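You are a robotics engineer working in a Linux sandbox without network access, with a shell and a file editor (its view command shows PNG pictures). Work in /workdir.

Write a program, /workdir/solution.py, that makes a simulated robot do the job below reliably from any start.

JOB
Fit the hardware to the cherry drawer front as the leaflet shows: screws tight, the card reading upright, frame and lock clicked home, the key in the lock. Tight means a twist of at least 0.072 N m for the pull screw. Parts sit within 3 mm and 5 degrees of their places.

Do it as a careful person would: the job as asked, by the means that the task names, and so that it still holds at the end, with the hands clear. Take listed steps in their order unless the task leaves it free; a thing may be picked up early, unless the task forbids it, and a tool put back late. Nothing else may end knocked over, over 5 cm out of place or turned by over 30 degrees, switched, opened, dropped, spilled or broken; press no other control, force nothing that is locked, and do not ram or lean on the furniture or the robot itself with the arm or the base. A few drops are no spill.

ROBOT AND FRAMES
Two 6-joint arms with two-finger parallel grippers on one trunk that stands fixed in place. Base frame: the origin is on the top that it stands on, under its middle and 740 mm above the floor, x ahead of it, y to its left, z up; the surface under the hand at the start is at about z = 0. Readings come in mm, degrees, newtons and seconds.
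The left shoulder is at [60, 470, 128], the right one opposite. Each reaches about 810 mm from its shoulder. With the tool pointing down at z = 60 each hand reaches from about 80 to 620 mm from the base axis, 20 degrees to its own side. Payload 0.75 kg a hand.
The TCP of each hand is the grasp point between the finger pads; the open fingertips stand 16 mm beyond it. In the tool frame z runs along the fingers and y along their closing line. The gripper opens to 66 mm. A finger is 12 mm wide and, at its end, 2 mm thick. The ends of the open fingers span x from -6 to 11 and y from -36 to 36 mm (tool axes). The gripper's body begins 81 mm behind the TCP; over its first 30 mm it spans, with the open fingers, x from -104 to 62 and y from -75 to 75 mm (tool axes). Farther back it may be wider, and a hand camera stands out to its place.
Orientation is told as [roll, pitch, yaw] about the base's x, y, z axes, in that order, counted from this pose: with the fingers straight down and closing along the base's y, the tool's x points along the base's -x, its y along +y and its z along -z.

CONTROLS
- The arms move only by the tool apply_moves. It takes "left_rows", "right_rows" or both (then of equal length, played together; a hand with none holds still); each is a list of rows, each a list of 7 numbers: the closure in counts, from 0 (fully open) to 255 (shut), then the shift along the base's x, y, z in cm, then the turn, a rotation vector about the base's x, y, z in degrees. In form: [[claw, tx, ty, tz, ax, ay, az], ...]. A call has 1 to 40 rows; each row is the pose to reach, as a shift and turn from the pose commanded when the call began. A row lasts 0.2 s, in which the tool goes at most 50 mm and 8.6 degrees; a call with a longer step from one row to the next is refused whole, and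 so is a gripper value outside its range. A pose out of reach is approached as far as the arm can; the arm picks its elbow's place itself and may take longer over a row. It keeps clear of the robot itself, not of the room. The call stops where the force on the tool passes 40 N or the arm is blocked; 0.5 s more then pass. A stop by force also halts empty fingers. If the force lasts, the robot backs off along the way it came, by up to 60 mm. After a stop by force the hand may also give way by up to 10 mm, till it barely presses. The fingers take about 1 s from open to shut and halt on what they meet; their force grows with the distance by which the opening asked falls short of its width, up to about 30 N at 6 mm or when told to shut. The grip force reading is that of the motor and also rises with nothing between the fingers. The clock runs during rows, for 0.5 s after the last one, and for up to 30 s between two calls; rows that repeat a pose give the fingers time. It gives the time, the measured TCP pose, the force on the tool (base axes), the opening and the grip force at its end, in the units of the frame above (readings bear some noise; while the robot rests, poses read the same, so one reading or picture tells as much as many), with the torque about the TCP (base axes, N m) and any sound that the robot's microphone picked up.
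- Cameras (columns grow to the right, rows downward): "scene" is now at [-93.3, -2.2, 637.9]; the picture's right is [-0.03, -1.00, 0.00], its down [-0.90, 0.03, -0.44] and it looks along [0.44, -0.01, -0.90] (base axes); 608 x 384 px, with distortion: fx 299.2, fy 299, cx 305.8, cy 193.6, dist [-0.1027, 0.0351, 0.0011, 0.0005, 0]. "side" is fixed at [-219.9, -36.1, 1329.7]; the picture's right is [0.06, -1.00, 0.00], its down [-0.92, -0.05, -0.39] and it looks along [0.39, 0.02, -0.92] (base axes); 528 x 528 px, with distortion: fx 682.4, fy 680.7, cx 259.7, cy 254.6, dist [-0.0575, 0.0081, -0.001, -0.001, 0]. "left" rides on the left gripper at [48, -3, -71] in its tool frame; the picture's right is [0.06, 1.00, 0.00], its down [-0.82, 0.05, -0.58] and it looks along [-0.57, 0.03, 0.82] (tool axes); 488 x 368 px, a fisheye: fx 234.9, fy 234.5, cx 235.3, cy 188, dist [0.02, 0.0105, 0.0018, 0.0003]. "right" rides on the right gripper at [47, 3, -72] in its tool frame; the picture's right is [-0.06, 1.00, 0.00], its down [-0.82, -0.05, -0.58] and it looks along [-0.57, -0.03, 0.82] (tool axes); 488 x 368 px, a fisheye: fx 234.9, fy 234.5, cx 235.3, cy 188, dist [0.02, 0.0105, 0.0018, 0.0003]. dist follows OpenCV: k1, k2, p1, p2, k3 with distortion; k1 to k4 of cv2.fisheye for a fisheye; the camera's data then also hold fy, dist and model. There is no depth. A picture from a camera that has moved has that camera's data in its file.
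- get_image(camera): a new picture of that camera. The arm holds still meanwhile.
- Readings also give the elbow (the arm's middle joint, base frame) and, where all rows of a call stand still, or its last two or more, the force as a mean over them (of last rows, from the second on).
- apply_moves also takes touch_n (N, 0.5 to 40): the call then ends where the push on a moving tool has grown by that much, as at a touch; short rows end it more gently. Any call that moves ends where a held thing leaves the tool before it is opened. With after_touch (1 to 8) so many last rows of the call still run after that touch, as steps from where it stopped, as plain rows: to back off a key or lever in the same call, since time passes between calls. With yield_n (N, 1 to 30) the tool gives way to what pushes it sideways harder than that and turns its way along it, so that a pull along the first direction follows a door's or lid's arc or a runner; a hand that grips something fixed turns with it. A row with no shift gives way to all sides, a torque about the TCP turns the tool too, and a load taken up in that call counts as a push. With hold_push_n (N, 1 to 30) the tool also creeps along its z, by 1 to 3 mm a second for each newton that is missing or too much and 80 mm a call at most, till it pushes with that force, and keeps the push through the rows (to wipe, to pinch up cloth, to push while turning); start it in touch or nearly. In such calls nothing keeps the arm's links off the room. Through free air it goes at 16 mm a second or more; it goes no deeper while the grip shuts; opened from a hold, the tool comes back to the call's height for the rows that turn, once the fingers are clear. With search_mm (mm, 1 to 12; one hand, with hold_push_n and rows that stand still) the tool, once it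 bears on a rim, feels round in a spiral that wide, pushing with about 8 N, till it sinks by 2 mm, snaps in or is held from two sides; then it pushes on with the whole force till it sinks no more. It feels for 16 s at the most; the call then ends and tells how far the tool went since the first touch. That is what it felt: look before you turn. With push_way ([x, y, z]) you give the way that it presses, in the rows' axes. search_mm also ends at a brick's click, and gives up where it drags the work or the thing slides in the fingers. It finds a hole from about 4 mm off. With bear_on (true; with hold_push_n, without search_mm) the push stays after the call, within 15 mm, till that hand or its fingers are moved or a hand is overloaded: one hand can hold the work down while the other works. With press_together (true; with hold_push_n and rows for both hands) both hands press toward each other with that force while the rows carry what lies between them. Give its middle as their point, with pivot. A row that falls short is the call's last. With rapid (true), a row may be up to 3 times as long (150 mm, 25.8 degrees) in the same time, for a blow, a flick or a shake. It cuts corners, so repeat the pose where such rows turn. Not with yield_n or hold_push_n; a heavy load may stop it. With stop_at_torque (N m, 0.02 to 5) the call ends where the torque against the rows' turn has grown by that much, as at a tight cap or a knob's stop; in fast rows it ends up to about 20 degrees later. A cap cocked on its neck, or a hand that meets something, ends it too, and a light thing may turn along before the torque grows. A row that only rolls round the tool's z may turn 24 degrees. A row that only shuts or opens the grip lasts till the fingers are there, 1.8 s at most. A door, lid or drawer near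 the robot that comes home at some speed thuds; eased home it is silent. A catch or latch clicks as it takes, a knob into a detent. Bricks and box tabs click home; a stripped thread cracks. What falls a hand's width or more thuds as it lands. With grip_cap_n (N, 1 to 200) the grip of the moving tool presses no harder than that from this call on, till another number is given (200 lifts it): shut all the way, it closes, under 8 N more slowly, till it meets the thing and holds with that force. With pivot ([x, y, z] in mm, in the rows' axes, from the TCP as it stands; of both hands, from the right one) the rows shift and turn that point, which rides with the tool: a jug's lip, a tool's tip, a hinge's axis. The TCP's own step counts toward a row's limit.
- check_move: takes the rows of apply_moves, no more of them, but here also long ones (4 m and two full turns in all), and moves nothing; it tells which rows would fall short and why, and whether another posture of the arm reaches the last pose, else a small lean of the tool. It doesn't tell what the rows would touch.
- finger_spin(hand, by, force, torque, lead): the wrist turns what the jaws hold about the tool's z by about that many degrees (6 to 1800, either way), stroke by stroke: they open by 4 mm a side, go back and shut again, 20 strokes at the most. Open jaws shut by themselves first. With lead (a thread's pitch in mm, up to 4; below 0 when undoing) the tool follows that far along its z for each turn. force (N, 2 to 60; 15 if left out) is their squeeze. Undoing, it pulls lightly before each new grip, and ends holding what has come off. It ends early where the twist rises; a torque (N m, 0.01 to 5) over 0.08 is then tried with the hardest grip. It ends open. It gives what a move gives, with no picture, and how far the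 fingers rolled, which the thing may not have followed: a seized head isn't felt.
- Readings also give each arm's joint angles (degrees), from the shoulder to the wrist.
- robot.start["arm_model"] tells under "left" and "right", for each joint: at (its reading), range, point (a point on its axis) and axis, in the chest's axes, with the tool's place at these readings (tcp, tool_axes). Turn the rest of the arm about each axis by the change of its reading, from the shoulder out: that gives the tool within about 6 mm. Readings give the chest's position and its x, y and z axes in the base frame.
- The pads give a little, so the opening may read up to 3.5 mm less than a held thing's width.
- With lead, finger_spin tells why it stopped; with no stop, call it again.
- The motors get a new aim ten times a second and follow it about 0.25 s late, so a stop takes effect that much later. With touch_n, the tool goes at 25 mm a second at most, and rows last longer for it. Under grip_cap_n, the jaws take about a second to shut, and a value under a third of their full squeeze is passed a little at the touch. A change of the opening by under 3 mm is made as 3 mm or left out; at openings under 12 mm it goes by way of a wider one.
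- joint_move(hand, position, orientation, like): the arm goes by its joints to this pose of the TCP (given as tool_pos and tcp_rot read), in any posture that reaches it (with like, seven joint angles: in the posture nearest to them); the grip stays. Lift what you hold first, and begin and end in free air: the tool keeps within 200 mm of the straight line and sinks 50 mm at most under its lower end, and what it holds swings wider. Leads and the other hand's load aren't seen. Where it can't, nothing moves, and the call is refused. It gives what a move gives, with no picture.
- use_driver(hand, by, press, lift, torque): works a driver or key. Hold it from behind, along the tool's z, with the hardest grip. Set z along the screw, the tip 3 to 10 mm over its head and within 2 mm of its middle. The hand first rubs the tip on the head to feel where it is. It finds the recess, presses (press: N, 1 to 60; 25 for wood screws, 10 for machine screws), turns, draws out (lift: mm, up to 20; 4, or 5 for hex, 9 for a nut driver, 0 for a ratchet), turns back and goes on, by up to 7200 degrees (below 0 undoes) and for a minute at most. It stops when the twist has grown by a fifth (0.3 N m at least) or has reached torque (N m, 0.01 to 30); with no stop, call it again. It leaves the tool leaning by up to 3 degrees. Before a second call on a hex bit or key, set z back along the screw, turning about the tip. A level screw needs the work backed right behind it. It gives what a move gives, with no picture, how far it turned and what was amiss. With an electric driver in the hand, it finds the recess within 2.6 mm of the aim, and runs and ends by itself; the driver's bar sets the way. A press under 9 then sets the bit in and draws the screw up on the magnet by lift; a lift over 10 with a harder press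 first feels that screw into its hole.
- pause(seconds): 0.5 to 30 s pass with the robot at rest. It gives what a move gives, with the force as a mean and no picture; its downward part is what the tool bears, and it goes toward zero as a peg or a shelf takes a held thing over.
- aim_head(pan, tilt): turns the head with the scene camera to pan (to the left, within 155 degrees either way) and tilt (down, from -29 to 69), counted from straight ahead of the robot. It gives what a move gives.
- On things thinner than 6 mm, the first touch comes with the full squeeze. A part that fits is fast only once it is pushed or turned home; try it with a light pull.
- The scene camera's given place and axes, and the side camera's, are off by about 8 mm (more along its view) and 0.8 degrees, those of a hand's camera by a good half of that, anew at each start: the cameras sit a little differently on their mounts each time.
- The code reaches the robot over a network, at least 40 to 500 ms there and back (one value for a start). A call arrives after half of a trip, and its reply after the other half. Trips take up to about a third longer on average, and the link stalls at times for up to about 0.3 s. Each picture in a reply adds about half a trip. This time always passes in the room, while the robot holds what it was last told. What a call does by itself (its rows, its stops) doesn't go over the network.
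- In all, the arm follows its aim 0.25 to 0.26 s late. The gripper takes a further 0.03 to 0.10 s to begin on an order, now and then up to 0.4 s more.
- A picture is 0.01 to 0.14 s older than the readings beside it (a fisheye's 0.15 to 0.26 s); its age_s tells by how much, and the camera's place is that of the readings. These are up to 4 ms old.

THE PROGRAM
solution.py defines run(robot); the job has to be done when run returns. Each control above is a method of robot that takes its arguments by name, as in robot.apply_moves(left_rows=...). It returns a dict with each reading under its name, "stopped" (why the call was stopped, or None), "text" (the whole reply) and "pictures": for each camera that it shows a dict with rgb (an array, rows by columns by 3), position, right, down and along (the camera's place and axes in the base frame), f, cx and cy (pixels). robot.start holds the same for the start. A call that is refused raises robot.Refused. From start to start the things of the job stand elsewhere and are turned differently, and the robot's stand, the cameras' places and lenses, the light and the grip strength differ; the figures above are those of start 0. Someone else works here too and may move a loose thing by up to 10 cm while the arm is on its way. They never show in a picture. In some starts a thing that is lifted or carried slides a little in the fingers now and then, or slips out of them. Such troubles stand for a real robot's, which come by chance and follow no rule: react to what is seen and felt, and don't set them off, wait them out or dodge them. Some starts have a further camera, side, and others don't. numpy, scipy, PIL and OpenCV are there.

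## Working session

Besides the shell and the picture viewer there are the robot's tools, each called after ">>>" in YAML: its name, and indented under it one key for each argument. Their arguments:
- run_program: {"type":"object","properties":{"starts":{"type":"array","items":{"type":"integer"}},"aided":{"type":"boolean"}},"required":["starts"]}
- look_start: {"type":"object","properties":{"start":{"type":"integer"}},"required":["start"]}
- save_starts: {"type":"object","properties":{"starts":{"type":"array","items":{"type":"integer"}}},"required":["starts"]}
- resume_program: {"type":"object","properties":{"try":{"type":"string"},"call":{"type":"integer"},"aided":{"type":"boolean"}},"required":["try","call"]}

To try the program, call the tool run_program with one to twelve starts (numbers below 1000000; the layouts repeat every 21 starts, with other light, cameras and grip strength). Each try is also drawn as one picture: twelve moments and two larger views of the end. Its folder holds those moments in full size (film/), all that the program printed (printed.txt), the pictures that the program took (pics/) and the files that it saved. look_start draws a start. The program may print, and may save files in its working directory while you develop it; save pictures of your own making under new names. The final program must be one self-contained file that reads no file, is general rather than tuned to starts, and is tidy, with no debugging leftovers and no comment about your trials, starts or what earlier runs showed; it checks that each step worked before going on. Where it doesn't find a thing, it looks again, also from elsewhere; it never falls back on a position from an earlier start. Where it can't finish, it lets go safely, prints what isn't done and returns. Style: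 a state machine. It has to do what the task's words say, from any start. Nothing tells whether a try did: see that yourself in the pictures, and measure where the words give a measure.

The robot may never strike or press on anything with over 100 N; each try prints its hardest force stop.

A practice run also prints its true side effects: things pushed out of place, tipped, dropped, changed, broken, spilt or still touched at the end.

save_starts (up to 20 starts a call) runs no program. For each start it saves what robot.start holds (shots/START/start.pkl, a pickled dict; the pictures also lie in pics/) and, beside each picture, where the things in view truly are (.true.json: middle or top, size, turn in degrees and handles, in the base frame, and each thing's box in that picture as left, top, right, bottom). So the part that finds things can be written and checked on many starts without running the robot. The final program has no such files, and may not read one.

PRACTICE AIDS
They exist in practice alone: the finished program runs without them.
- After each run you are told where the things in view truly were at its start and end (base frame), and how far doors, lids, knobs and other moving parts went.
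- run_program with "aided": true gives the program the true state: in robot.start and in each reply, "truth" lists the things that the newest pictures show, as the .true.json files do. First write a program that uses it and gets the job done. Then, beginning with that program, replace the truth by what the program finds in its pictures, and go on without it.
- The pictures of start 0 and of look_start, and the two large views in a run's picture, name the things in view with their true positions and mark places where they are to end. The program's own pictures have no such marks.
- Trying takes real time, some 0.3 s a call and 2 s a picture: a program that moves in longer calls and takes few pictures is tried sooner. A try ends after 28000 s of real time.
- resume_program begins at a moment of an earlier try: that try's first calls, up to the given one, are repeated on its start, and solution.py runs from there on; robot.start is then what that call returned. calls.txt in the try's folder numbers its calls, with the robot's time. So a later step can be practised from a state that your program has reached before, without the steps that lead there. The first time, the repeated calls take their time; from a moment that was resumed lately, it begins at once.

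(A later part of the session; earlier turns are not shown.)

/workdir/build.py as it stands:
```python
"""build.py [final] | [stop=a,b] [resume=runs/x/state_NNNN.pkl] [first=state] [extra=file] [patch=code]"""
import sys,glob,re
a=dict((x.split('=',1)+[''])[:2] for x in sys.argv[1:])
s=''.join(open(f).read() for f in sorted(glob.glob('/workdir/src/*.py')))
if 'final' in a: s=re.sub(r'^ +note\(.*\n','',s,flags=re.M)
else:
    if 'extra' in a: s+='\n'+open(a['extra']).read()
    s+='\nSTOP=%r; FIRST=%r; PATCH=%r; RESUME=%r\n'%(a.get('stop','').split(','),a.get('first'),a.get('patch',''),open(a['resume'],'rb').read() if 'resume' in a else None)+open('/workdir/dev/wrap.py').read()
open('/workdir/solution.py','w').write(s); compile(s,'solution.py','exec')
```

>>> run_program:
  starts: [85,86,87,88,89,90,91,92,93,94,95,96]

```text
start 85: the program ran to its end; ended at 1050 s after 598 calls; force stops 0; side effects: none; picture: runs/077_start85/film.png
truly, at the start (base frame, mm): cherry drawer front middle [230.0, -6.0, 10.0], turned -100.0 degrees; pull backplate middle [402.0, 297.0, 26.0], turned -87.0 degrees; drawer pull middle [518.0, 303.0, 31.0], turned -87.0 degrees; label card middle [285.0, -395.0, 31.0], turned -99.0 degrees; lock ring middle [343.0, 295.0, 26.0], turned -87.0 degrees; drawer key middle [347.0, 235.0, 25.0], turned -87.0 degrees; pull screw middle [193.0, -251.0, 32.0], turned -101.0 degrees; pull screw middle [232.0, -259.0, 32.0], turned -101.0 degrees; card frame middle [463.0, 300.0, 16.0], turned -87.0 degrees; drawer lock middle [341.0, 355.0, 16.0], turned -87.0 degrees; hardware board middle [428.0, 298.0, 14.0], turned -87.0 degrees; electric cross screwdriver middle [377.0, -309.0, 159.0], turned -89.0 degrees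; screw block middle [213.0, -255.0, 15.0], turned -101.0 degrees; way bar (green end pushed in: it drives in; red: o middle [372.0, -309.0, 108.0], slid to 5.0 (shut -5.0, open 5.0); tool block middle [379.0, -351.0, 35.0], turned -89.0 degrees; drawer front leaflet middle [681.0, 56.0, 133.0], turned -88.0 degrees
truly, at the end (base frame, mm): cherry drawer front middle [254.0, -1.0, 10.0], turned -4.0 degrees; pull backplate middle [251.0, -35.0, 20.0], turned -4.0 degrees; drawer pull middle [251.0, -35.0, 36.0], turned -4.0 degrees; label card middle [256.0, 31.0, 18.0], turned -4.0 degrees; lock ring middle [371.0, 23.0, 20.0], turned -6.0 degrees; drawer key middle [371.0, 23.0, 31.0], turned -4.0 degrees; pull screw middle [192.0, -31.0, 19.0], turned -12.0 degrees; pull screw middle [311.0, -39.0, 19.0], turned 141.0 degrees; card frame middle [256.0, 31.0, 19.0], turned -4.0 degrees; drawer lock middle [371.0, 22.0, 16.0], turned -4.0 degrees; cross screwdriver middle [380.0, -392.0, 101.0], turned -89.0 degrees; electric cross screwdriver middle [376.0, -310.0, 159.0], turned -89.0 degrees; way bar (green end pushed in: it drives in; red: o middle [372.0, -309.0, 108.0], slid to 5.0 (shut -5.0, open 5.0); card rest middle [286.0, -395.0, 15.0], turned -98.0 degrees; tool block middle [379.0, -351.0, 35.0], turned -89.0 degrees; screw block middle [210.0, -259.0, 15.0], turned -100.0 degrees
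truly, parts that move: way bar (green end pushed in: it drives in; red: o slides from -5 (shut) to 5 (open) mm: 5 at the start, 5 to 5 on the way, 5 at the end; electric cross screwdriver shaft turns from 0 (shut) to 360 (open) degrees: -0 at the start, -4903.2 to -0 on the way, -4903 at the end
All the hardware is fitted.

start 86: the program ran to its end; ended at 1106 s after 587 calls; force stops 0; side effects: none; picture: runs/077_start86/film.png
truly, at the start (base frame, mm): cherry drawer front middle [312.0, -54.0, 10.0], turned -99.0 degrees; pull backplate middle [349.0, 267.0, 26.0], turned -97.0 degrees; drawer pull middle [464.0, 254.0, 31.0], turned -97.0 degrees; label card middle [138.0, -329.0, 31.0], turned -53.0 degrees; lock ring middle [290.0, 273.0, 26.0], turned -97.0 degrees; drawer key middle [284.0, 214.0, 25.0], turned -97.0 degrees; pull screw middle [331.0, -298.0, 32.0], turned -106.0 degrees; pull screw middle [370.0, -310.0, 32.0], turned -106.0 degrees; card frame middle [409.0, 260.0, 16.0], turned -97.0 degrees; drawer lock middle [297.0, 333.0, 16.0], turned -97.0 degrees; hardware board middle [374.0, 264.0, 14.0], turned -97.0 degrees; electric cross screwdriver middle [520.0, -276.0, 159.0], turned -116.0 degrees; way bar (green end pushed in: it drives in; red: o middle [516.0, -274.0, 108.0], slid to 5.0 (shut -5.0, open 5.0); screw block middle [350.0, -304.0, 15.0], turned -106.0 degrees; cross screwdriver middle [485.0, -351.0, 101.0], turned -116.0 degrees; tool block middle [503.0, -314.0, 35.0], turned -116.0 degrees
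truly, at the end (base frame, mm): cherry drawer front middle [271.0, -23.0, 10.0], turned 5.0 degrees; pull backplate middle [274.0, -56.0, 20.0], turned 5.0 degrees; drawer pull middle [274.0, -57.0, 36.0], turned 5.0 degrees; label card middle [269.0, 10.0, 18.0], turned 5.0 degrees; lock ring middle [383.0, 20.0, 20.0], turned 4.0 degrees; drawer key middle [383.0, 20.0, 31.0], turned 5.0 degrees; pull screw middle [215.0, -62.0, 19.0], turned -17.0 degrees; pull screw middle [334.0, -51.0, 19.0], turned -116.0 degrees; card frame middle [268.0, 9.0, 19.0], turned 5.0 degrees; drawer lock middle [383.0, 19.0, 16.0], turned 6.0 degrees; cross screwdriver middle [485.0, -351.0, 101.0], turned -116.0 degrees; card rest middle [138.0, -329.0, 15.0], turned -53.0 degrees; screw block middle [346.0, -307.0, 15.0], turned -106.0 degrees; electric cross screwdriver middle [521.0, -273.0, 159.0], turned -116.0 degrees; hardware board middle [374.0, 264.0, 14.0], turned -97.0 degrees; way bar (green end pushed in: it drives in; red: o middle [517.0, -272.0, 108.0], slid to 5.0 (shut -5.0, open 5.0)
truly, parts that move: way bar (green end pushed in: it drives in; red: o slides from -5 (shut) to 5 (open) mm: 5 at the start, 5 to 5 on the way, 5 at the end; electric cross screwdriver shaft turns from 0 (shut) to 360 (open) degrees: -0 at the start, -4918.6 to 0.2 on the way, -4917.5 at the end
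All the hardware is fitted.

start 87: the program ran to its end; ended at 858 s after 526 calls; force stops 1, the hardest at 40 N; side effects: none; picture: runs/077_start87/film.png
truly, at the start (base frame, mm): cherry drawer front middle [288.0, -52.0, 10.0], turned -87.0 degrees; pull backplate middle [198.0, 244.0, 26.0], turned -82.0 degrees; drawer pull middle [313.0, 261.0, 31.0], turned -82.0 degrees; label card middle [312.0, -425.0, 31.0], turned -101.0 degrees; lock ring middle [140.0, 235.0, 26.0], turned -82.0 degrees; drawer key middle [150.0, 176.0, 25.0], turned -82.0 degrees; pull screw middle [343.0, -302.0, 32.0], turned -79.0 degrees; pull screw middle [382.0, -295.0, 32.0], turned -79.0 degrees; card frame middle [259.0, 253.0, 16.0], turned -82.0 degrees; drawer lock middle [131.0, 295.0, 16.0], turned -82.0 degrees; hardware board middle [224.0, 248.0, 14.0], turned -82.0 degrees; electric cross screwdriver middle [467.0, -298.0, 159.0], turned -80.0 degrees; way bar (green end pushed in: it drives in; red: o middle [463.0, -299.0, 108.0], slid to 5.0 (shut -5.0, open 5.0); screw block middle [363.0, -298.0, 15.0], turned -79.0 degrees; cross screwdriver middle [483.0, -380.0, 101.0], turned -80.0 degrees; tool block middle [476.0, -340.0, 35.0], turned -80.0 degrees
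truly, at the end (base frame, mm): cherry drawer front middle [273.0, -13.0, 10.0], turned 4.0 degrees; pull backplate middle [275.0, -47.0, 20.0], turned 4.0 degrees; drawer pull middle [275.0, -47.0, 36.0], turned 4.0 degrees; label card middle [270.0, 20.0, 18.0], turned 4.0 degrees; lock ring middle [384.0, 28.0, 20.0], turned 3.0 degrees; drawer key middle [385.0, 28.0, 31.0], turned 5.0 degrees; pull screw middle [215.0, -52.0, 19.0], turned -29.0 degrees; pull screw middle [335.0, -42.0, 19.0], turned -108.0 degrees; card frame middle [270.0, 19.0, 19.0], turned 4.0 degrees; drawer lock middle [385.0, 28.0, 16.0], turned 4.0 degrees; card rest middle [312.0, -425.0, 15.0], turned -101.0 degrees; cross screwdriver middle [483.0, -380.0, 101.0], turned -80.0 degrees; electric cross screwdriver middle [466.0, -301.0, 159.0], turned -79.0 degrees; way bar (green end pushed in: it drives in; red: o middle [462.0, -300.0, 108.0], slid to 5.0 (shut -5.0, open 5.0); screw block middle [359.0, -302.0, 15.0], turned -81.0 degrees; hardware board middle [224.0, 250.0, 14.0], turned -83.0 degrees
truly, parts that move: way bar (green end pushed in: it drives in; red: o slides from -5 (shut) to 5 (open) mm: 5 at the start, 5 to 5 on the way, 5 at the end; electric cross screwdriver shaft turns from 0 (shut) to 360 (open) degrees: -0 at the start, -4889.5 to -0 on the way, -4889.5 at the end
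Trouble in aim_bit: the right arm was stopped: stopped in row 8 (right hand): the force on the tool passed its limit at 40 N (the readings are from after the stop)
All the hardware is fitted.

start 88: the program ran to its end; ended at 951 s after 536 calls; force stops 0; side effects: none; picture: runs/077_start88/film.png
truly, at the start (base frame, mm): cherry drawer front middle [262.0, -42.0, 10.0], turned -92.0 degrees; pull backplate middle [297.0, 278.0, 26.0], turned -58.0 degrees; drawer pull middle [396.0, 339.0, 31.0], turned -58.0 degrees; label card middle [188.0, -380.0, 31.0], turned -74.0 degrees; lock ring middle [247.0, 247.0, 26.0], turned -58.0 degrees; drawer key middle [279.0, 197.0, 25.0], turned -58.0 degrees; pull screw middle [245.0, -263.0, 32.0], turned -99.0 degrees; pull screw middle [284.0, -270.0, 32.0], turned -99.0 degrees; card frame middle [349.0, 310.0, 16.0], turned -58.0 degrees; drawer lock middle [215.0, 298.0, 16.0], turned -58.0 degrees; hardware board middle [319.0, 292.0, 14.0], turned -58.0 degrees; electric cross screwdriver middle [497.0, -235.0, 159.0], turned -123.0 degrees; way bar (green end pushed in: it drives in; red: o middle [493.0, -233.0, 108.0], slid to 5.0 (shut -5.0, open 5.0); screw block middle [264.0, -266.0, 15.0], turned -99.0 degrees; cross screwdriver middle [452.0, -305.0, 101.0], turned -123.0 degrees; electric cross screwdriver shaft middle [497.0, -235.0, 55.0], turned to -0.0 degrees (shut 0.0, open 360.0)
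truly, at the end (base frame, mm): cherry drawer front middle [276.0, -8.0, 10.0], turned 0.0 degrees; pull backplate middle [276.0, -42.0, 20.0], turned 0.0 degrees; drawer pull middle [276.0, -42.0, 36.0], turned 0.0 degrees; label card middle [276.0, 25.0, 18.0], turned 0.0 degrees; lock ring middle [390.0, 25.0, 20.0], turned 0.0 degrees; drawer key middle [391.0, 25.0, 31.0], turned -1.0 degrees; pull screw middle [216.0, -42.0, 19.0], turned 49.0 degrees; pull screw middle [336.0, -42.0, 19.0], turned -173.0 degrees; card frame middle [276.0, 24.0, 19.0], turned 0.0 degrees; drawer lock middle [391.0, 25.0, 16.0], turned 0.0 degrees; card rest middle [188.0, -380.0, 15.0], turned -74.0 degrees; cross screwdriver middle [452.0, -305.0, 101.0], turned -123.0 degrees; screw block middle [263.0, -269.0, 15.0], turned -99.0 degrees; hardware board middle [319.0, 292.0, 14.0], turned -58.0 degrees; electric cross screwdriver middle [495.0, -236.0, 159.0], turned -110.0 degrees; way bar (green end pushed in: it drives in; red: o middle [492.0, -234.0, 108.0], slid to 5.0 (shut -5.0, open 5.0)
truly, parts that move: way bar (green end pushed in: it drives in; red: o slides from -5 (shut) to 5 (open) mm: 5 at the start, 5 to 5 on the way, 5 at the end; electric cross screwdriver shaft turns from 0 (shut) to 360 (open) degrees: -0 at the start, -4884.8 to 0.4 on the way, -4884.8 at the end
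All the hardware is fitted.

start 89: the program ran to its end; ended at 983 s after 585 calls; force stops 0; side effects: none; picture: runs/077_start89/film.png
truly, at the start (base frame, mm): cherry drawer front middle [316.0, -47.0, 10.0], turned -112.0 degrees; pull backplate middle [312.0, 271.0, 26.0], turned -92.0 degrees; drawer pull middle [428.0, 266.0, 31.0], turned -92.0 degrees; label card middle [176.0, -336.0, 31.0], turned -55.0 degrees; lock ring middle [253.0, 273.0, 26.0], turned -92.0 degrees; drawer key middle [252.0, 213.0, 25.0], turned -92.0 degrees; pull screw middle [263.0, -298.0, 32.0], turned -96.0 degrees; pull screw middle [303.0, -302.0, 32.0], turned -96.0 degrees; card frame middle [373.0, 268.0, 16.0], turned -92.0 degrees; drawer lock middle [256.0, 333.0, 16.0], turned -92.0 degrees; hardware board middle [338.0, 270.0, 14.0], turned -92.0 degrees; electric cross screwdriver middle [444.0, -309.0, 159.0], turned -94.0 degrees; way bar (green end pushed in: it drives in; red: o middle [440.0, -308.0, 108.0], slid to 5.0 (shut -5.0, open 5.0); electric cross screwdriver shaft middle [445.0, -309.0, 55.0], turned to -0.0 degrees (shut 0.0, open 360.0); screw block middle [283.0, -300.0, 15.0], turned -96.0 degrees; cross screwdriver middle [439.0, -392.0, 101.0], turned -94.0 degrees
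truly, at the end (base frame, mm): cherry drawer front middle [264.0, -21.0, 10.0], turned 17.0 degrees; pull backplate middle [274.0, -53.0, 20.0], turned 17.0 degrees; drawer pull middle [274.0, -53.0, 36.0], turned 17.0 degrees; label card middle [254.0, 10.0, 18.0], turned 17.0 degrees; lock ring middle [364.0, 44.0, 20.0], turned 15.0 degrees; drawer key middle [364.0, 44.0, 31.0], turned 17.0 degrees; pull screw middle [216.0, -71.0, 19.0], turned 7.0 degrees; pull screw middle [331.0, -36.0, 19.0], turned 153.0 degrees; card frame middle [254.0, 10.0, 19.0], turned 17.0 degrees; drawer lock middle [364.0, 44.0, 16.0], turned 14.0 degrees; cross screwdriver middle [439.0, -392.0, 101.0], turned -94.0 degrees; electric cross screwdriver middle [443.0, -308.0, 159.0], turned -94.0 degrees; card rest middle [176.0, -336.0, 15.0], turned -55.0 degrees; way bar (green end pushed in: it drives in; red: o middle [439.0, -308.0, 108.0], slid to 5.0 (shut -5.0, open 5.0); screw block middle [282.0, -302.0, 15.0], turned -98.0 degrees; tool block middle [442.0, -351.0, 35.0], turned -94.0 degrees
truly, parts that move: way bar (green end pushed in: it drives in; red: o slides from -5 (shut) to 5 (open) mm: 5 at the start, 5 to 5 on the way, 5 at the end; electric cross screwdriver shaft turns from 0 (shut) to 360 (open) degrees: -0 at the start, -5657.3 to -0 on the way, -5657.3 at the end
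All the hardware is fitted.

start 90: the program ran to its end; ended at 903 s after 544 calls; force stops 0; side effects: none; picture: runs/077_start90/film.png
truly, at the start (base frame, mm): cherry drawer front middle [234.0, -79.0, 10.0], turned -91.0 degrees; pull backplate middle [330.0, 260.0, 26.0], turned -79.0 degrees; drawer pull middle [444.0, 282.0, 31.0], turned -79.0 degrees; label card middle [273.0, -427.0, 31.0], turned -120.0 degrees; lock ring middle [272.0, 250.0, 26.0], turned -79.0 degrees; drawer key middle [284.0, 191.0, 25.0], turned -79.0 degrees; pull screw middle [209.0, -302.0, 32.0], turned -92.0 degrees; pull screw middle [249.0, -304.0, 32.0], turned -92.0 degrees; card frame middle [390.0, 272.0, 16.0], turned -79.0 degrees; drawer lock middle [261.0, 309.0, 16.0], turned -79.0 degrees; hardware board middle [355.0, 265.0, 14.0], turned -79.0 degrees; electric cross screwdriver middle [415.0, -219.0, 159.0], turned -61.0 degrees; way bar (green end pushed in: it drives in; red: o middle [411.0, -222.0, 108.0], slid to 5.0 (shut -5.0, open 5.0); electric cross screwdriver shaft middle [415.0, -219.0, 55.0], turned to -0.0 degrees (shut 0.0, open 360.0); cross screwdriver middle [456.0, -291.0, 101.0], turned -61.0 degrees; tool block middle [436.0, -255.0, 35.0], turned -61.0 degrees
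truly, at the end (base frame, mm): cherry drawer front middle [253.0, -19.0, 10.0], turned 1.0 degrees; pull backplate middle [253.0, -53.0, 20.0], turned 1.0 degrees; drawer pull middle [253.0, -54.0, 36.0], turned 1.0 degrees; label card middle [252.0, 13.0, 18.0], turned 1.0 degrees; lock ring middle [367.0, 15.0, 20.0], turned -2.0 degrees; drawer key middle [367.0, 15.0, 31.0], turned 2.0 degrees; pull screw middle [194.0, -55.0, 19.0], turned -8.0 degrees; pull screw middle [314.0, -52.0, 19.0], turned -154.0 degrees; card frame middle [252.0, 13.0, 19.0], turned 1.0 degrees; drawer lock middle [367.0, 15.0, 16.0], turned 0.0 degrees; card rest middle [273.0, -427.0, 15.0], turned -120.0 degrees; screw block middle [226.0, -306.0, 15.0], turned -91.0 degrees; cross screwdriver middle [458.0, -291.0, 101.0], turned -63.0 degrees; electric cross screwdriver middle [424.0, -217.0, 159.0], turned -64.0 degrees; way bar (green end pushed in: it drives in; red: o middle [418.0, -219.0, 109.0], slid to 5.0 (shut -5.0, open 5.0); hardware board middle [355.0, 267.0, 14.0], turned -80.0 degrees
truly, parts that move: way bar (green end pushed in: it drives in; red: o slides from -5 (shut) to 5 (open) mm: 5 at the start, 5 to 5 on the way, 5 at the end; electric cross screwdriver shaft turns from 0 (shut) to 360 (open) degrees: -0 at the start, -4932.6 to -0 on the way, -4932.3 at the end
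All the hardware is fitted.

start 91: the program ran to its end; ended at 961 s after 588 calls; force stops 0; side effects: none; picture: runs/077_start91/film.png
truly, at the start (base frame, mm): cherry drawer front middle [266.0, -68.0, 10.0], turned -78.0 degrees; pull backplate middle [361.0, 287.0, 26.0], turned -116.0 degrees; drawer pull middle [465.0, 236.0, 31.0], turned -116.0 degrees; label card middle [212.0, -414.0, 31.0], turned -97.0 degrees; lock ring middle [308.0, 314.0, 26.0], turned -116.0 degrees; drawer key middle [282.0, 259.0, 25.0], turned -116.0 degrees; pull screw middle [199.0, -301.0, 32.0], turned -102.0 degrees; pull screw middle [239.0, -309.0, 32.0], turned -102.0 degrees; card frame middle [416.0, 260.0, 16.0], turned -116.0 degrees; drawer lock middle [335.0, 367.0, 16.0], turned -116.0 degrees; hardware board middle [384.0, 276.0, 14.0], turned -116.0 degrees; electric cross screwdriver middle [401.0, -335.0, 159.0], turned -84.0 degrees; way bar (green end pushed in: it drives in; red: o middle [396.0, -336.0, 108.0], slid to 5.0 (shut -5.0, open 5.0); screw block middle [219.0, -305.0, 15.0], turned -102.0 degrees; cross screwdriver middle [410.0, -418.0, 101.0], turned -84.0 degrees; tool block middle [406.0, -377.0, 35.0], turned -84.0 degrees
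truly, at the end (base frame, mm): cherry drawer front middle [264.0, -15.0, 10.0], turned 16.0 degrees; pull backplate middle [274.0, -48.0, 20.0], turned 16.0 degrees; drawer pull middle [274.0, -48.0, 36.0], turned 17.0 degrees; label card middle [256.0, 16.0, 18.0], turned 17.0 degrees; lock ring middle [366.0, 48.0, 20.0], turned 15.0 degrees; drawer key middle [366.0, 48.0, 31.0], turned 16.0 degrees; pull screw middle [216.0, -65.0, 19.0], turned 1.0 degrees; pull screw middle [332.0, -31.0, 19.0], turned 155.0 degrees; card frame middle [255.0, 16.0, 19.0], turned 16.0 degrees; drawer lock middle [366.0, 48.0, 16.0], turned 16.0 degrees; electric cross screwdriver middle [400.0, -337.0, 159.0], turned -85.0 degrees; cross screwdriver middle [410.0, -418.0, 101.0], turned -84.0 degrees; way bar (green end pushed in: it drives in; red: o middle [396.0, -337.0, 108.0], slid to 5.0 (shut -5.0, open 5.0); card rest middle [212.0, -414.0, 15.0], turned -97.0 degrees; tool block middle [406.0, -377.0, 35.0], turned -84.0 degrees; screw block middle [216.0, -307.0, 15.0], turned -102.0 degrees
truly, parts that move: way bar (green end pushed in: it drives in; red: o slides from -5 (shut) to 5 (open) mm: 5 at the start, 5 to 5 on the way, 5 at the end; electric cross screwdriver shaft turns from 0 (shut) to 360 (open) degrees: -0 at the start, -5234.7 to 0.1 on the way, -5234.7 at the end
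All the hardware is fitted.

start 92: the program ran to its end; ended at 965 s after 622 calls; force stops 0; side effects: none; picture: runs/077_start92/film.png
truly, at the start (base frame, mm): cherry drawer front middle [236.0, -57.0, 10.0], turned -114.0 degrees; pull backplate middle [249.0, 285.0, 26.0], turned -62.0 degrees; drawer pull middle [351.0, 339.0, 31.0], turned -62.0 degrees; label card middle [263.0, -351.0, 31.0], turned -91.0 degrees; lock ring middle [197.0, 257.0, 26.0], turned -62.0 degrees; drawer key middle [226.0, 204.0, 25.0], turned -62.0 degrees; pull screw middle [141.0, -298.0, 32.0], turned -93.0 degrees; pull screw middle [181.0, -300.0, 32.0], turned -93.0 degrees; card frame middle [303.0, 313.0, 16.0], turned -62.0 degrees; drawer lock middle [169.0, 310.0, 16.0], turned -62.0 degrees; hardware board middle [272.0, 297.0, 14.0], turned -62.0 degrees; electric cross screwdriver middle [447.0, -277.0, 159.0], turned -84.0 degrees; way bar (green end pushed in: it drives in; red: o middle [442.0, -277.0, 108.0], slid to 5.0 (shut -5.0, open 5.0); electric cross screwdriver shaft middle [448.0, -277.0, 55.0], turned to -0.0 degrees (shut 0.0, open 360.0); screw block middle [161.0, -299.0, 15.0], turned -93.0 degrees; tool block middle [453.0, -319.0, 35.0], turned -84.0 degrees
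truly, at the end (base frame, mm): cherry drawer front middle [276.0, -11.0, 10.0], turned 1.0 degrees; pull backplate middle [276.0, -45.0, 20.0], turned 1.0 degrees; drawer pull middle [276.0, -46.0, 36.0], turned 1.0 degrees; label card middle [275.0, 21.0, 18.0], turned 1.0 degrees; lock ring middle [389.0, 23.0, 20.0], turned 2.0 degrees; drawer key middle [390.0, 23.0, 31.0], turned 2.0 degrees; pull screw middle [216.0, -47.0, 19.0], turned -60.0 degrees; pull screw middle [336.0, -44.0, 19.0], turned -164.0 degrees; card frame middle [275.0, 21.0, 19.0], turned 1.0 degrees; drawer lock middle [390.0, 23.0, 16.0], turned 2.0 degrees; cross screwdriver middle [457.0, -360.0, 101.0], turned -84.0 degrees; card rest middle [263.0, -351.0, 15.0], turned -91.0 degrees; electric cross screwdriver middle [447.0, -278.0, 159.0], turned -83.0 degrees; hardware board middle [271.0, 298.0, 14.0], turned -62.0 degrees; screw block middle [161.0, -298.0, 15.0], turned -95.0 degrees; way bar (green end pushed in: it drives in; red: o middle [442.0, -278.0, 108.0], slid to 5.0 (shut -5.0, open 5.0)
truly, parts that move: way bar (green end pushed in: it drives in; red: o slides from -5 (shut) to 5 (open) mm: 5 at the start, 5 to 5 on the way, 5 at the end; electric cross screwdriver shaft turns from 0 (shut) to 360 (open) degrees: -0 at the start, -4854.2 to 0.3 on the way, -4854.2 at the end
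All the hardware is fitted.

start 93: the program ran to its end; ended at 1052 s after 637 calls; force stops 0; side effects: none; picture: runs/077_start93/film.png
truly, at the start (base frame, mm): cherry drawer front middle [319.0, 46.0, 10.0], turned -87.0 degrees; pull backplate middle [402.0, 339.0, 26.0], turned -87.0 degrees; drawer pull middle [517.0, 346.0, 31.0], turned -87.0 degrees; label card middle [283.0, -262.0, 31.0], turned -115.0 degrees; lock ring middle [343.0, 335.0, 26.0], turned -87.0 degrees; drawer key middle [347.0, 276.0, 25.0], turned -87.0 degrees; pull screw middle [125.0, -170.0, 32.0], turned -113.0 degrees; pull screw middle [161.0, -186.0, 32.0], turned -113.0 degrees; card frame middle [463.0, 342.0, 16.0], turned -87.0 degrees; drawer lock middle [339.0, 395.0, 16.0], turned -87.0 degrees; electric cross screwdriver middle [395.0, -218.0, 159.0], turned -80.0 degrees; way bar (green end pushed in: it drives in; red: o middle [391.0, -219.0, 108.0], slid to 5.0 (shut -5.0, open 5.0); hardware board middle [428.0, 340.0, 14.0], turned -87.0 degrees; electric cross screwdriver shaft middle [396.0, -217.0, 55.0], turned to -0.0 degrees (shut 0.0, open 360.0); screw block middle [143.0, -178.0, 15.0], turned -113.0 degrees; card rest middle [283.0, -262.0, 15.0], turned -115.0 degrees
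truly, at the end (base frame, mm): cherry drawer front middle [265.0, 2.0, 10.0], turned -1.0 degrees; pull backplate middle [265.0, -32.0, 20.0], turned -1.0 degrees; drawer pull middle [265.0, -32.0, 36.0], turned -1.0 degrees; label card middle [266.0, 34.0, 18.0], turned -1.0 degrees; lock ring middle [380.0, 33.0, 20.0], turned -2.0 degrees; drawer key middle [381.0, 33.0, 31.0], turned -1.0 degrees; pull screw middle [205.0, -31.0, 19.0], turned -52.0 degrees; pull screw middle [325.0, -33.0, 19.0], turned 138.0 degrees; card frame middle [265.0, 34.0, 19.0], turned -1.0 degrees; drawer lock middle [380.0, 33.0, 16.0], turned -1.0 degrees; cross screwdriver middle [411.0, -300.0, 101.0], turned -80.0 degrees; electric cross screwdriver middle [395.0, -219.0, 159.0], turned -79.0 degrees; way bar (green end pushed in: it drives in; red: o middle [390.0, -219.0, 108.0], slid to 5.0 (shut -5.0, open 5.0); card rest middle [283.0, -262.0, 15.0], turned -115.0 degrees; hardware board middle [427.0, 341.0, 14.0], turned -87.0 degrees; tool block middle [403.0, -259.0, 35.0], turned -80.0 degrees
truly, parts that move: way bar (green end pushed in: it drives in; red: o slides from -5 (shut) to 5 (open) mm: 5 at the start, 5 to 5 on the way, 5 at the end; electric cross screwdriver shaft turns from 0 (shut) to 360 (open) degrees: -0 at the start, -4931.6 to -0 on the way, -4931.6 at the end
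Trouble in check: the far screw lies beside its place
Trouble in carry: the left arm was stopped: stopped in row 13 (left hand): the held thing left the tool
All the hardware is fitted.

start 94: the program ran to its end; ended at 916 s after 539 calls; force stops 0; side effects: none; picture: runs/077_start94/film.png
truly, at the start (base frame, mm): cherry drawer front middle [231.0, -35.0, 10.0], turned -91.0 degrees; pull backplate middle [351.0, 253.0, 26.0], turned -86.0 degrees; drawer pull middle [467.0, 260.0, 31.0], turned -86.0 degrees; label card middle [228.0, -431.0, 31.0], turned -90.0 degrees; lock ring middle [292.0, 249.0, 26.0], turned -86.0 degrees; drawer key middle [297.0, 189.0, 25.0], turned -86.0 degrees; pull screw middle [231.0, -281.0, 32.0], turned -61.0 degrees; pull screw middle [266.0, -262.0, 32.0], turned -61.0 degrees; card frame middle [412.0, 257.0, 16.0], turned -86.0 degrees; drawer lock middle [288.0, 309.0, 16.0], turned -86.0 degrees; electric cross screwdriver middle [396.0, -262.0, 159.0], turned -87.0 degrees; way bar (green end pushed in: it drives in; red: o middle [391.0, -262.0, 108.0], slid to 5.0 (shut -5.0, open 5.0); electric cross screwdriver shaft middle [397.0, -262.0, 55.0], turned to -0.0 degrees (shut 0.0, open 360.0); cross screwdriver middle [401.0, -345.0, 101.0], turned -87.0 degrees; tool block middle [399.0, -304.0, 35.0], turned -87.0 degrees; screw block middle [248.0, -272.0, 15.0], turned -61.0 degrees
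truly, at the end (base frame, mm): cherry drawer front middle [252.0, -4.0, 10.0], turned -5.0 degrees; pull backplate middle [248.0, -38.0, 20.0], turned -6.0 degrees; drawer pull middle [249.0, -38.0, 36.0], turned -6.0 degrees; label card middle [255.0, 28.0, 18.0], turned -6.0 degrees; lock ring middle [369.0, 16.0, 20.0], turned -2.0 degrees; drawer key middle [370.0, 17.0, 31.0], turned -5.0 degrees; pull screw middle [189.0, -32.0, 19.0], turned 3.0 degrees; pull screw middle [309.0, -44.0, 19.0], turned 173.0 degrees; card frame middle [255.0, 28.0, 19.0], turned -6.0 degrees; drawer lock middle [370.0, 17.0, 16.0], turned -5.0 degrees; cross screwdriver middle [401.0, -345.0, 101.0], turned -87.0 degrees; card rest middle [228.0, -431.0, 15.0], turned -90.0 degrees; electric cross screwdriver middle [396.0, -263.0, 159.0], turned -88.0 degrees; way bar (green end pushed in: it drives in; red: o middle [391.0, -262.0, 108.0], slid to 5.0 (shut -5.0, open 5.0); screw block middle [249.0, -271.0, 15.0], turned -61.0 degrees; tool block middle [399.0, -304.0, 35.0], turned -87.0 degrees
truly, parts that move: way bar (green end pushed in: it drives in; red: o slides from -5 (shut) to 5 (open) mm: 5 at the start, 5 to 5 on the way, 5 at the end; electric cross screwdriver shaft turns from 0 (shut) to 360 (open) degrees: -0 at the start, -4867.5 to 0.1 on the way, -4867.3 at the end
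All the hardware is fitted.

start 95: the program ran to its end; ended at 954 s after 546 calls; force stops 0; side effects: none; picture: runs/077_start95/film.png
truly, at the start (base frame, mm): cherry drawer front middle [279.0, -53.0, 10.0], turned -101.0 degrees; pull backplate middle [257.0, 250.0, 26.0], turned -87.0 degrees; drawer pull middle [372.0, 257.0, 31.0], turned -87.0 degrees; label card middle [267.0, -390.0, 31.0], turned -66.0 degrees; lock ring middle [198.0, 246.0, 26.0], turned -87.0 degrees; drawer key middle [202.0, 186.0, 25.0], turned -87.0 degrees; pull screw middle [299.0, -278.0, 32.0], turned -99.0 degrees; pull screw middle [339.0, -284.0, 32.0], turned -99.0 degrees; card frame middle [318.0, 253.0, 16.0], turned -87.0 degrees; drawer lock middle [194.0, 306.0, 16.0], turned -87.0 degrees; hardware board middle [283.0, 251.0, 14.0], turned -87.0 degrees; electric cross screwdriver middle [483.0, -265.0, 159.0], turned -86.0 degrees; way bar (green end pushed in: it drives in; red: o middle [478.0, -265.0, 108.0], slid to 5.0 (shut -5.0, open 5.0); screw block middle [319.0, -281.0, 15.0], turned -99.0 degrees; electric cross screwdriver shaft middle [483.0, -265.0, 55.0], turned to -0.0 degrees (shut 0.0, open 360.0); cross screwdriver middle [490.0, -348.0, 101.0], turned -86.0 degrees
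truly, at the end (base frame, mm): cherry drawer front middle [267.0, -11.0, 10.0], turned 1.0 degrees; pull backplate middle [267.0, -44.0, 20.0], turned 1.0 degrees; drawer pull middle [267.0, -45.0, 36.0], turned 1.0 degrees; label card middle [266.0, 22.0, 18.0], turned 1.0 degrees; lock ring middle [382.0, 23.0, 20.0], turned 3.0 degrees; drawer key middle [382.0, 23.0, 31.0], turned 1.0 degrees; pull screw middle [207.0, -46.0, 19.0], turned -41.0 degrees; pull screw middle [327.0, -44.0, 19.0], turned 133.0 degrees; card frame middle [267.0, 21.0, 19.0], turned 1.0 degrees; drawer lock middle [382.0, 22.0, 16.0], turned 1.0 degrees; card rest middle [267.0, -390.0, 15.0], turned -66.0 degrees; cross screwdriver middle [490.0, -348.0, 101.0], turned -86.0 degrees; screw block middle [317.0, -282.0, 15.0], turned -99.0 degrees; electric cross screwdriver middle [482.0, -266.0, 159.0], turned -86.0 degrees; hardware board middle [283.0, 251.0, 14.0], turned -87.0 degrees; way bar (green end pushed in: it drives in; red: o middle [477.0, -266.0, 108.0], slid to 5.0 (shut -5.0, open 5.0)
truly, parts that move: way bar (green end pushed in: it drives in; red: o slides from -5 (shut) to 5 (open) mm: 5 at the start, 5 to 5 on the way, 5 at the end; electric cross screwdriver shaft turns from 0 (shut) to 360 (open) degrees: -0 at the start, -4848.3 to -0 on the way, -4847.8 at the end
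All the hardware is fitted.

start 96: the program ran to its end; ended at 958 s after 591 calls; force stops 1, the hardest at 40 N; side effects: none; picture: runs/077_start96/film.png
truly, at the start (base frame, mm): cherry drawer front middle [239.0, -56.0, 10.0], turned -85.0 degrees; pull backplate middle [195.0, 247.0, 26.0], turned -94.0 degrees; drawer pull middle [310.0, 238.0, 31.0], turned -94.0 degrees; label card middle [293.0, -418.0, 31.0], turned -56.0 degrees; lock ring middle [136.0, 252.0, 26.0], turned -94.0 degrees; drawer key middle [132.0, 192.0, 25.0], turned -94.0 degrees; pull screw middle [267.0, -302.0, 32.0], turned -95.0 degrees; pull screw middle [307.0, -305.0, 32.0], turned -95.0 degrees; card frame middle [255.0, 243.0, 16.0], turned -94.0 degrees; drawer lock middle [140.0, 311.0, 16.0], turned -94.0 degrees; electric cross screwdriver middle [418.0, -221.0, 159.0], turned -60.0 degrees; way bar (green end pushed in: it drives in; red: o middle [414.0, -224.0, 108.0], slid to 5.0 (shut -5.0, open 5.0); electric cross screwdriver shaft middle [419.0, -221.0, 55.0], turned to -0.0 degrees (shut 0.0, open 360.0); cross screwdriver middle [461.0, -293.0, 101.0], turned -60.0 degrees; hardware board middle [220.0, 245.0, 14.0], turned -94.0 degrees; tool block middle [440.0, -257.0, 35.0], turned -60.0 degrees
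truly, at the end (base frame, mm): cherry drawer front middle [256.0, -6.0, 10.0], turned -2.0 degrees; pull backplate middle [255.0, -40.0, 20.0], turned -2.0 degrees; drawer pull middle [255.0, -41.0, 36.0], turned -2.0 degrees; label card middle [257.0, 26.0, 18.0], turned -2.0 degrees; lock ring middle [372.0, 22.0, 20.0], turned 1.0 degrees; drawer key middle [373.0, 22.0, 31.0], turned -1.0 degrees; pull screw middle [195.0, -38.0, 19.0], turned 23.0 degrees; pull screw middle [315.0, -43.0, 19.0], turned -95.0 degrees; card frame middle [258.0, 25.0, 19.0], turned -2.0 degrees; drawer lock middle [372.0, 21.0, 16.0], turned 0.0 degrees; card rest middle [293.0, -418.0, 15.0], turned -56.0 degrees; screw block middle [284.0, -306.0, 15.0], turned -94.0 degrees; cross screwdriver middle [462.0, -292.0, 101.0], turned -60.0 degrees; electric cross screwdriver middle [418.0, -222.0, 159.0], turned -58.0 degrees; way bar (green end pushed in: it drives in; red: o middle [414.0, -224.0, 108.0], slid to 5.0 (shut -5.0, open 5.0); hardware board middle [220.0, 246.0, 14.0], turned -95.0 degrees
truly, parts that move: way bar (green end pushed in: it drives in; red: o slides from -5 (shut) to 5 (open) mm: 5 at the start, 5 to 5 on the way, 5 at the end; electric cross screwdriver shaft turns from 0 (shut) to 360 (open) degrees: -0 at the start, -4869.5 to -0 on the way, -4869.4 at the end
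Trouble in return_driver: the right arm was stopped: stopped in row 6 (right hand): the force on the tool passed its limit at 40 N (the readings are from after the stop)
All the hardware is fitted.
```

```bash
cd /workdir && ls runs/077_start96 | head; grep -n -i "stop\|force" runs/077_start96/calls.txt runs/077_start87/calls.txt | head; sed -n 300,304p runs/077_start96/calls.txt; grep -h "passed its limit" runs/0[67]*/log.txt | grep apply_moves | cut -c1-130; grep -l "passed its limit" runs/0[67]*/log.txt
```

```text
calls.txt
film
film.png
pics
printed.txt
solution.py
300 512.3 s apply_moves
301 512.4 s get_image
302 515.1 s apply_moves
303 516.9 s apply_moves
304 519.0 s apply_moves
394 660.5 apply_moves [] r [278.4, -285.7, 75.7] [1.2, 44.1, 93.6] F[-2.3, -3.4, 1.8] w47.8 g0.1 stopped in row 4 (right hand): th
319 618.7 apply_moves [] r [329.9, -51.2, 251.0] [-1.1, 1.4, 86.7] F[-18.0, -27.1, -20.0] w41.6 g33.2 stopped in row 6 (right hand
658 1011.7 apply_moves [] l [641.5, 89.7, 46.7] [-10.7, -30.2, -22.3] F[-18.6, 11.6, -0.4] w16.0 g0.0 stopped in row 10 (left hand
666 1028.3 apply_moves [] l [629.6, 77.1, 115.7] [3.9, -37.4, -20.0] F[-21.3, 17.3, -6.5] w26.4 g0.1 stopped in row 4 (left hand):
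434 804.5 apply_moves [] r [490.5, -246.4, 257.4] [1.4, 3.1, 17.8] F[-8.8, -4.1, -5.5] w41.7 g21.9 stopped in row 3 (right hand): 
555 943.5 apply_moves [] l [252.7, -61.4, 73.0] [10.3, -0.3, -49.6] F[-7.9, 31.9, -6.4] w66.0 g0.1 stopped in row 3 (left hand): t
250 419.4 apply_moves [] r [611.8, -91.4, 83.3] [-2.2, -24.0, 28.0] F[20.0, 15.0, 6.1] w19.1 g0.0 stopped in row 5 (right hand): t
252 422.2 apply_moves [] r [603.4, -96.6, 61.3] [-2.6, -19.8, 28.2] F[-3.8, -2.1, -3.5] w29.2 g0.0 stopped in row 4 (right hand): 
253 423.5 apply_moves [] r [589.8, -101.7, 67.9] [-3.1, -16.3, 28.1] F[29.2, 21.0, 16.5] w51.1 g0.1 stopped in row 2 (right hand):
255 426.5 apply_moves [] r [585.6, -105.6, 64.8] [-3.4, -14.5, 28.2] F[-1.2, -1.8, 0.3] w61.2 g0.1 stopped in row 3 (right hand): 
256 427.7 apply_moves [] r [573.4, -112.2, 62.9] [-4.1, -10.5, 28.1] F[11.6, 9.6, 9.3] w65.9 g0.0 stopped in row 2 (right hand): t
258 430.0 apply_moves [] r [569.0, -116.9, 61.8] [-4.5, -8.8, 28.1] F[17.7, 13.1, 11.7] w65.9 g0.0 stopped in row 3 (right hand): 
259 432.4 apply_moves [] r [535.9, -126.0, 70.8] [-4.1, -0.2, 27.6] F[2.1, 1.3, 5.3] w65.9 g0.1 stopped in row 9 (right hand): the
261 434.9 apply_moves [] r [528.6, -131.6, 60.1] [-5.1, 3.1, 27.6] F[20.9, 16.8, 11.6] w65.9 g0.0 stopped in row 4 (right hand): t
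262 436.6 apply_moves [] r [522.8, -142.0, 61.5] [-5.9, 6.2, 27.5] F[16.5, 13.3, 10.1] w65.9 g0.0 stopped in row 3 (right hand): t
264 438.9 apply_moves [] r [519.6, -144.4, 59.9] [-6.1, 7.4, 27.3] F[-3.9, -2.1, -0.9] w65.9 g0.1 stopped in row 3 (right hand): t
25 53.7 apply_moves [] l [214.2, 62.3, 20.1] [0.1, 2.7, 0.1] F[-5.3, 11.9, -1.5] w0.0 g17.6 r [215.3, -201.6, 21.9] [2.5, -0.8, 17
runs/060_start22/log.txt
runs/061_start33/log.txt
runs/061_start34/log.txt
runs/063_start40/log.txt
runs/063_start41/log.txt
runs/063_start47/log.txt
runs/063_start48/log.txt
```

```bash
cd /workdir && mkdir -p keep && cp /tmp/final_077.py keep/ && python3 build.py
```

```text
(no output)
```

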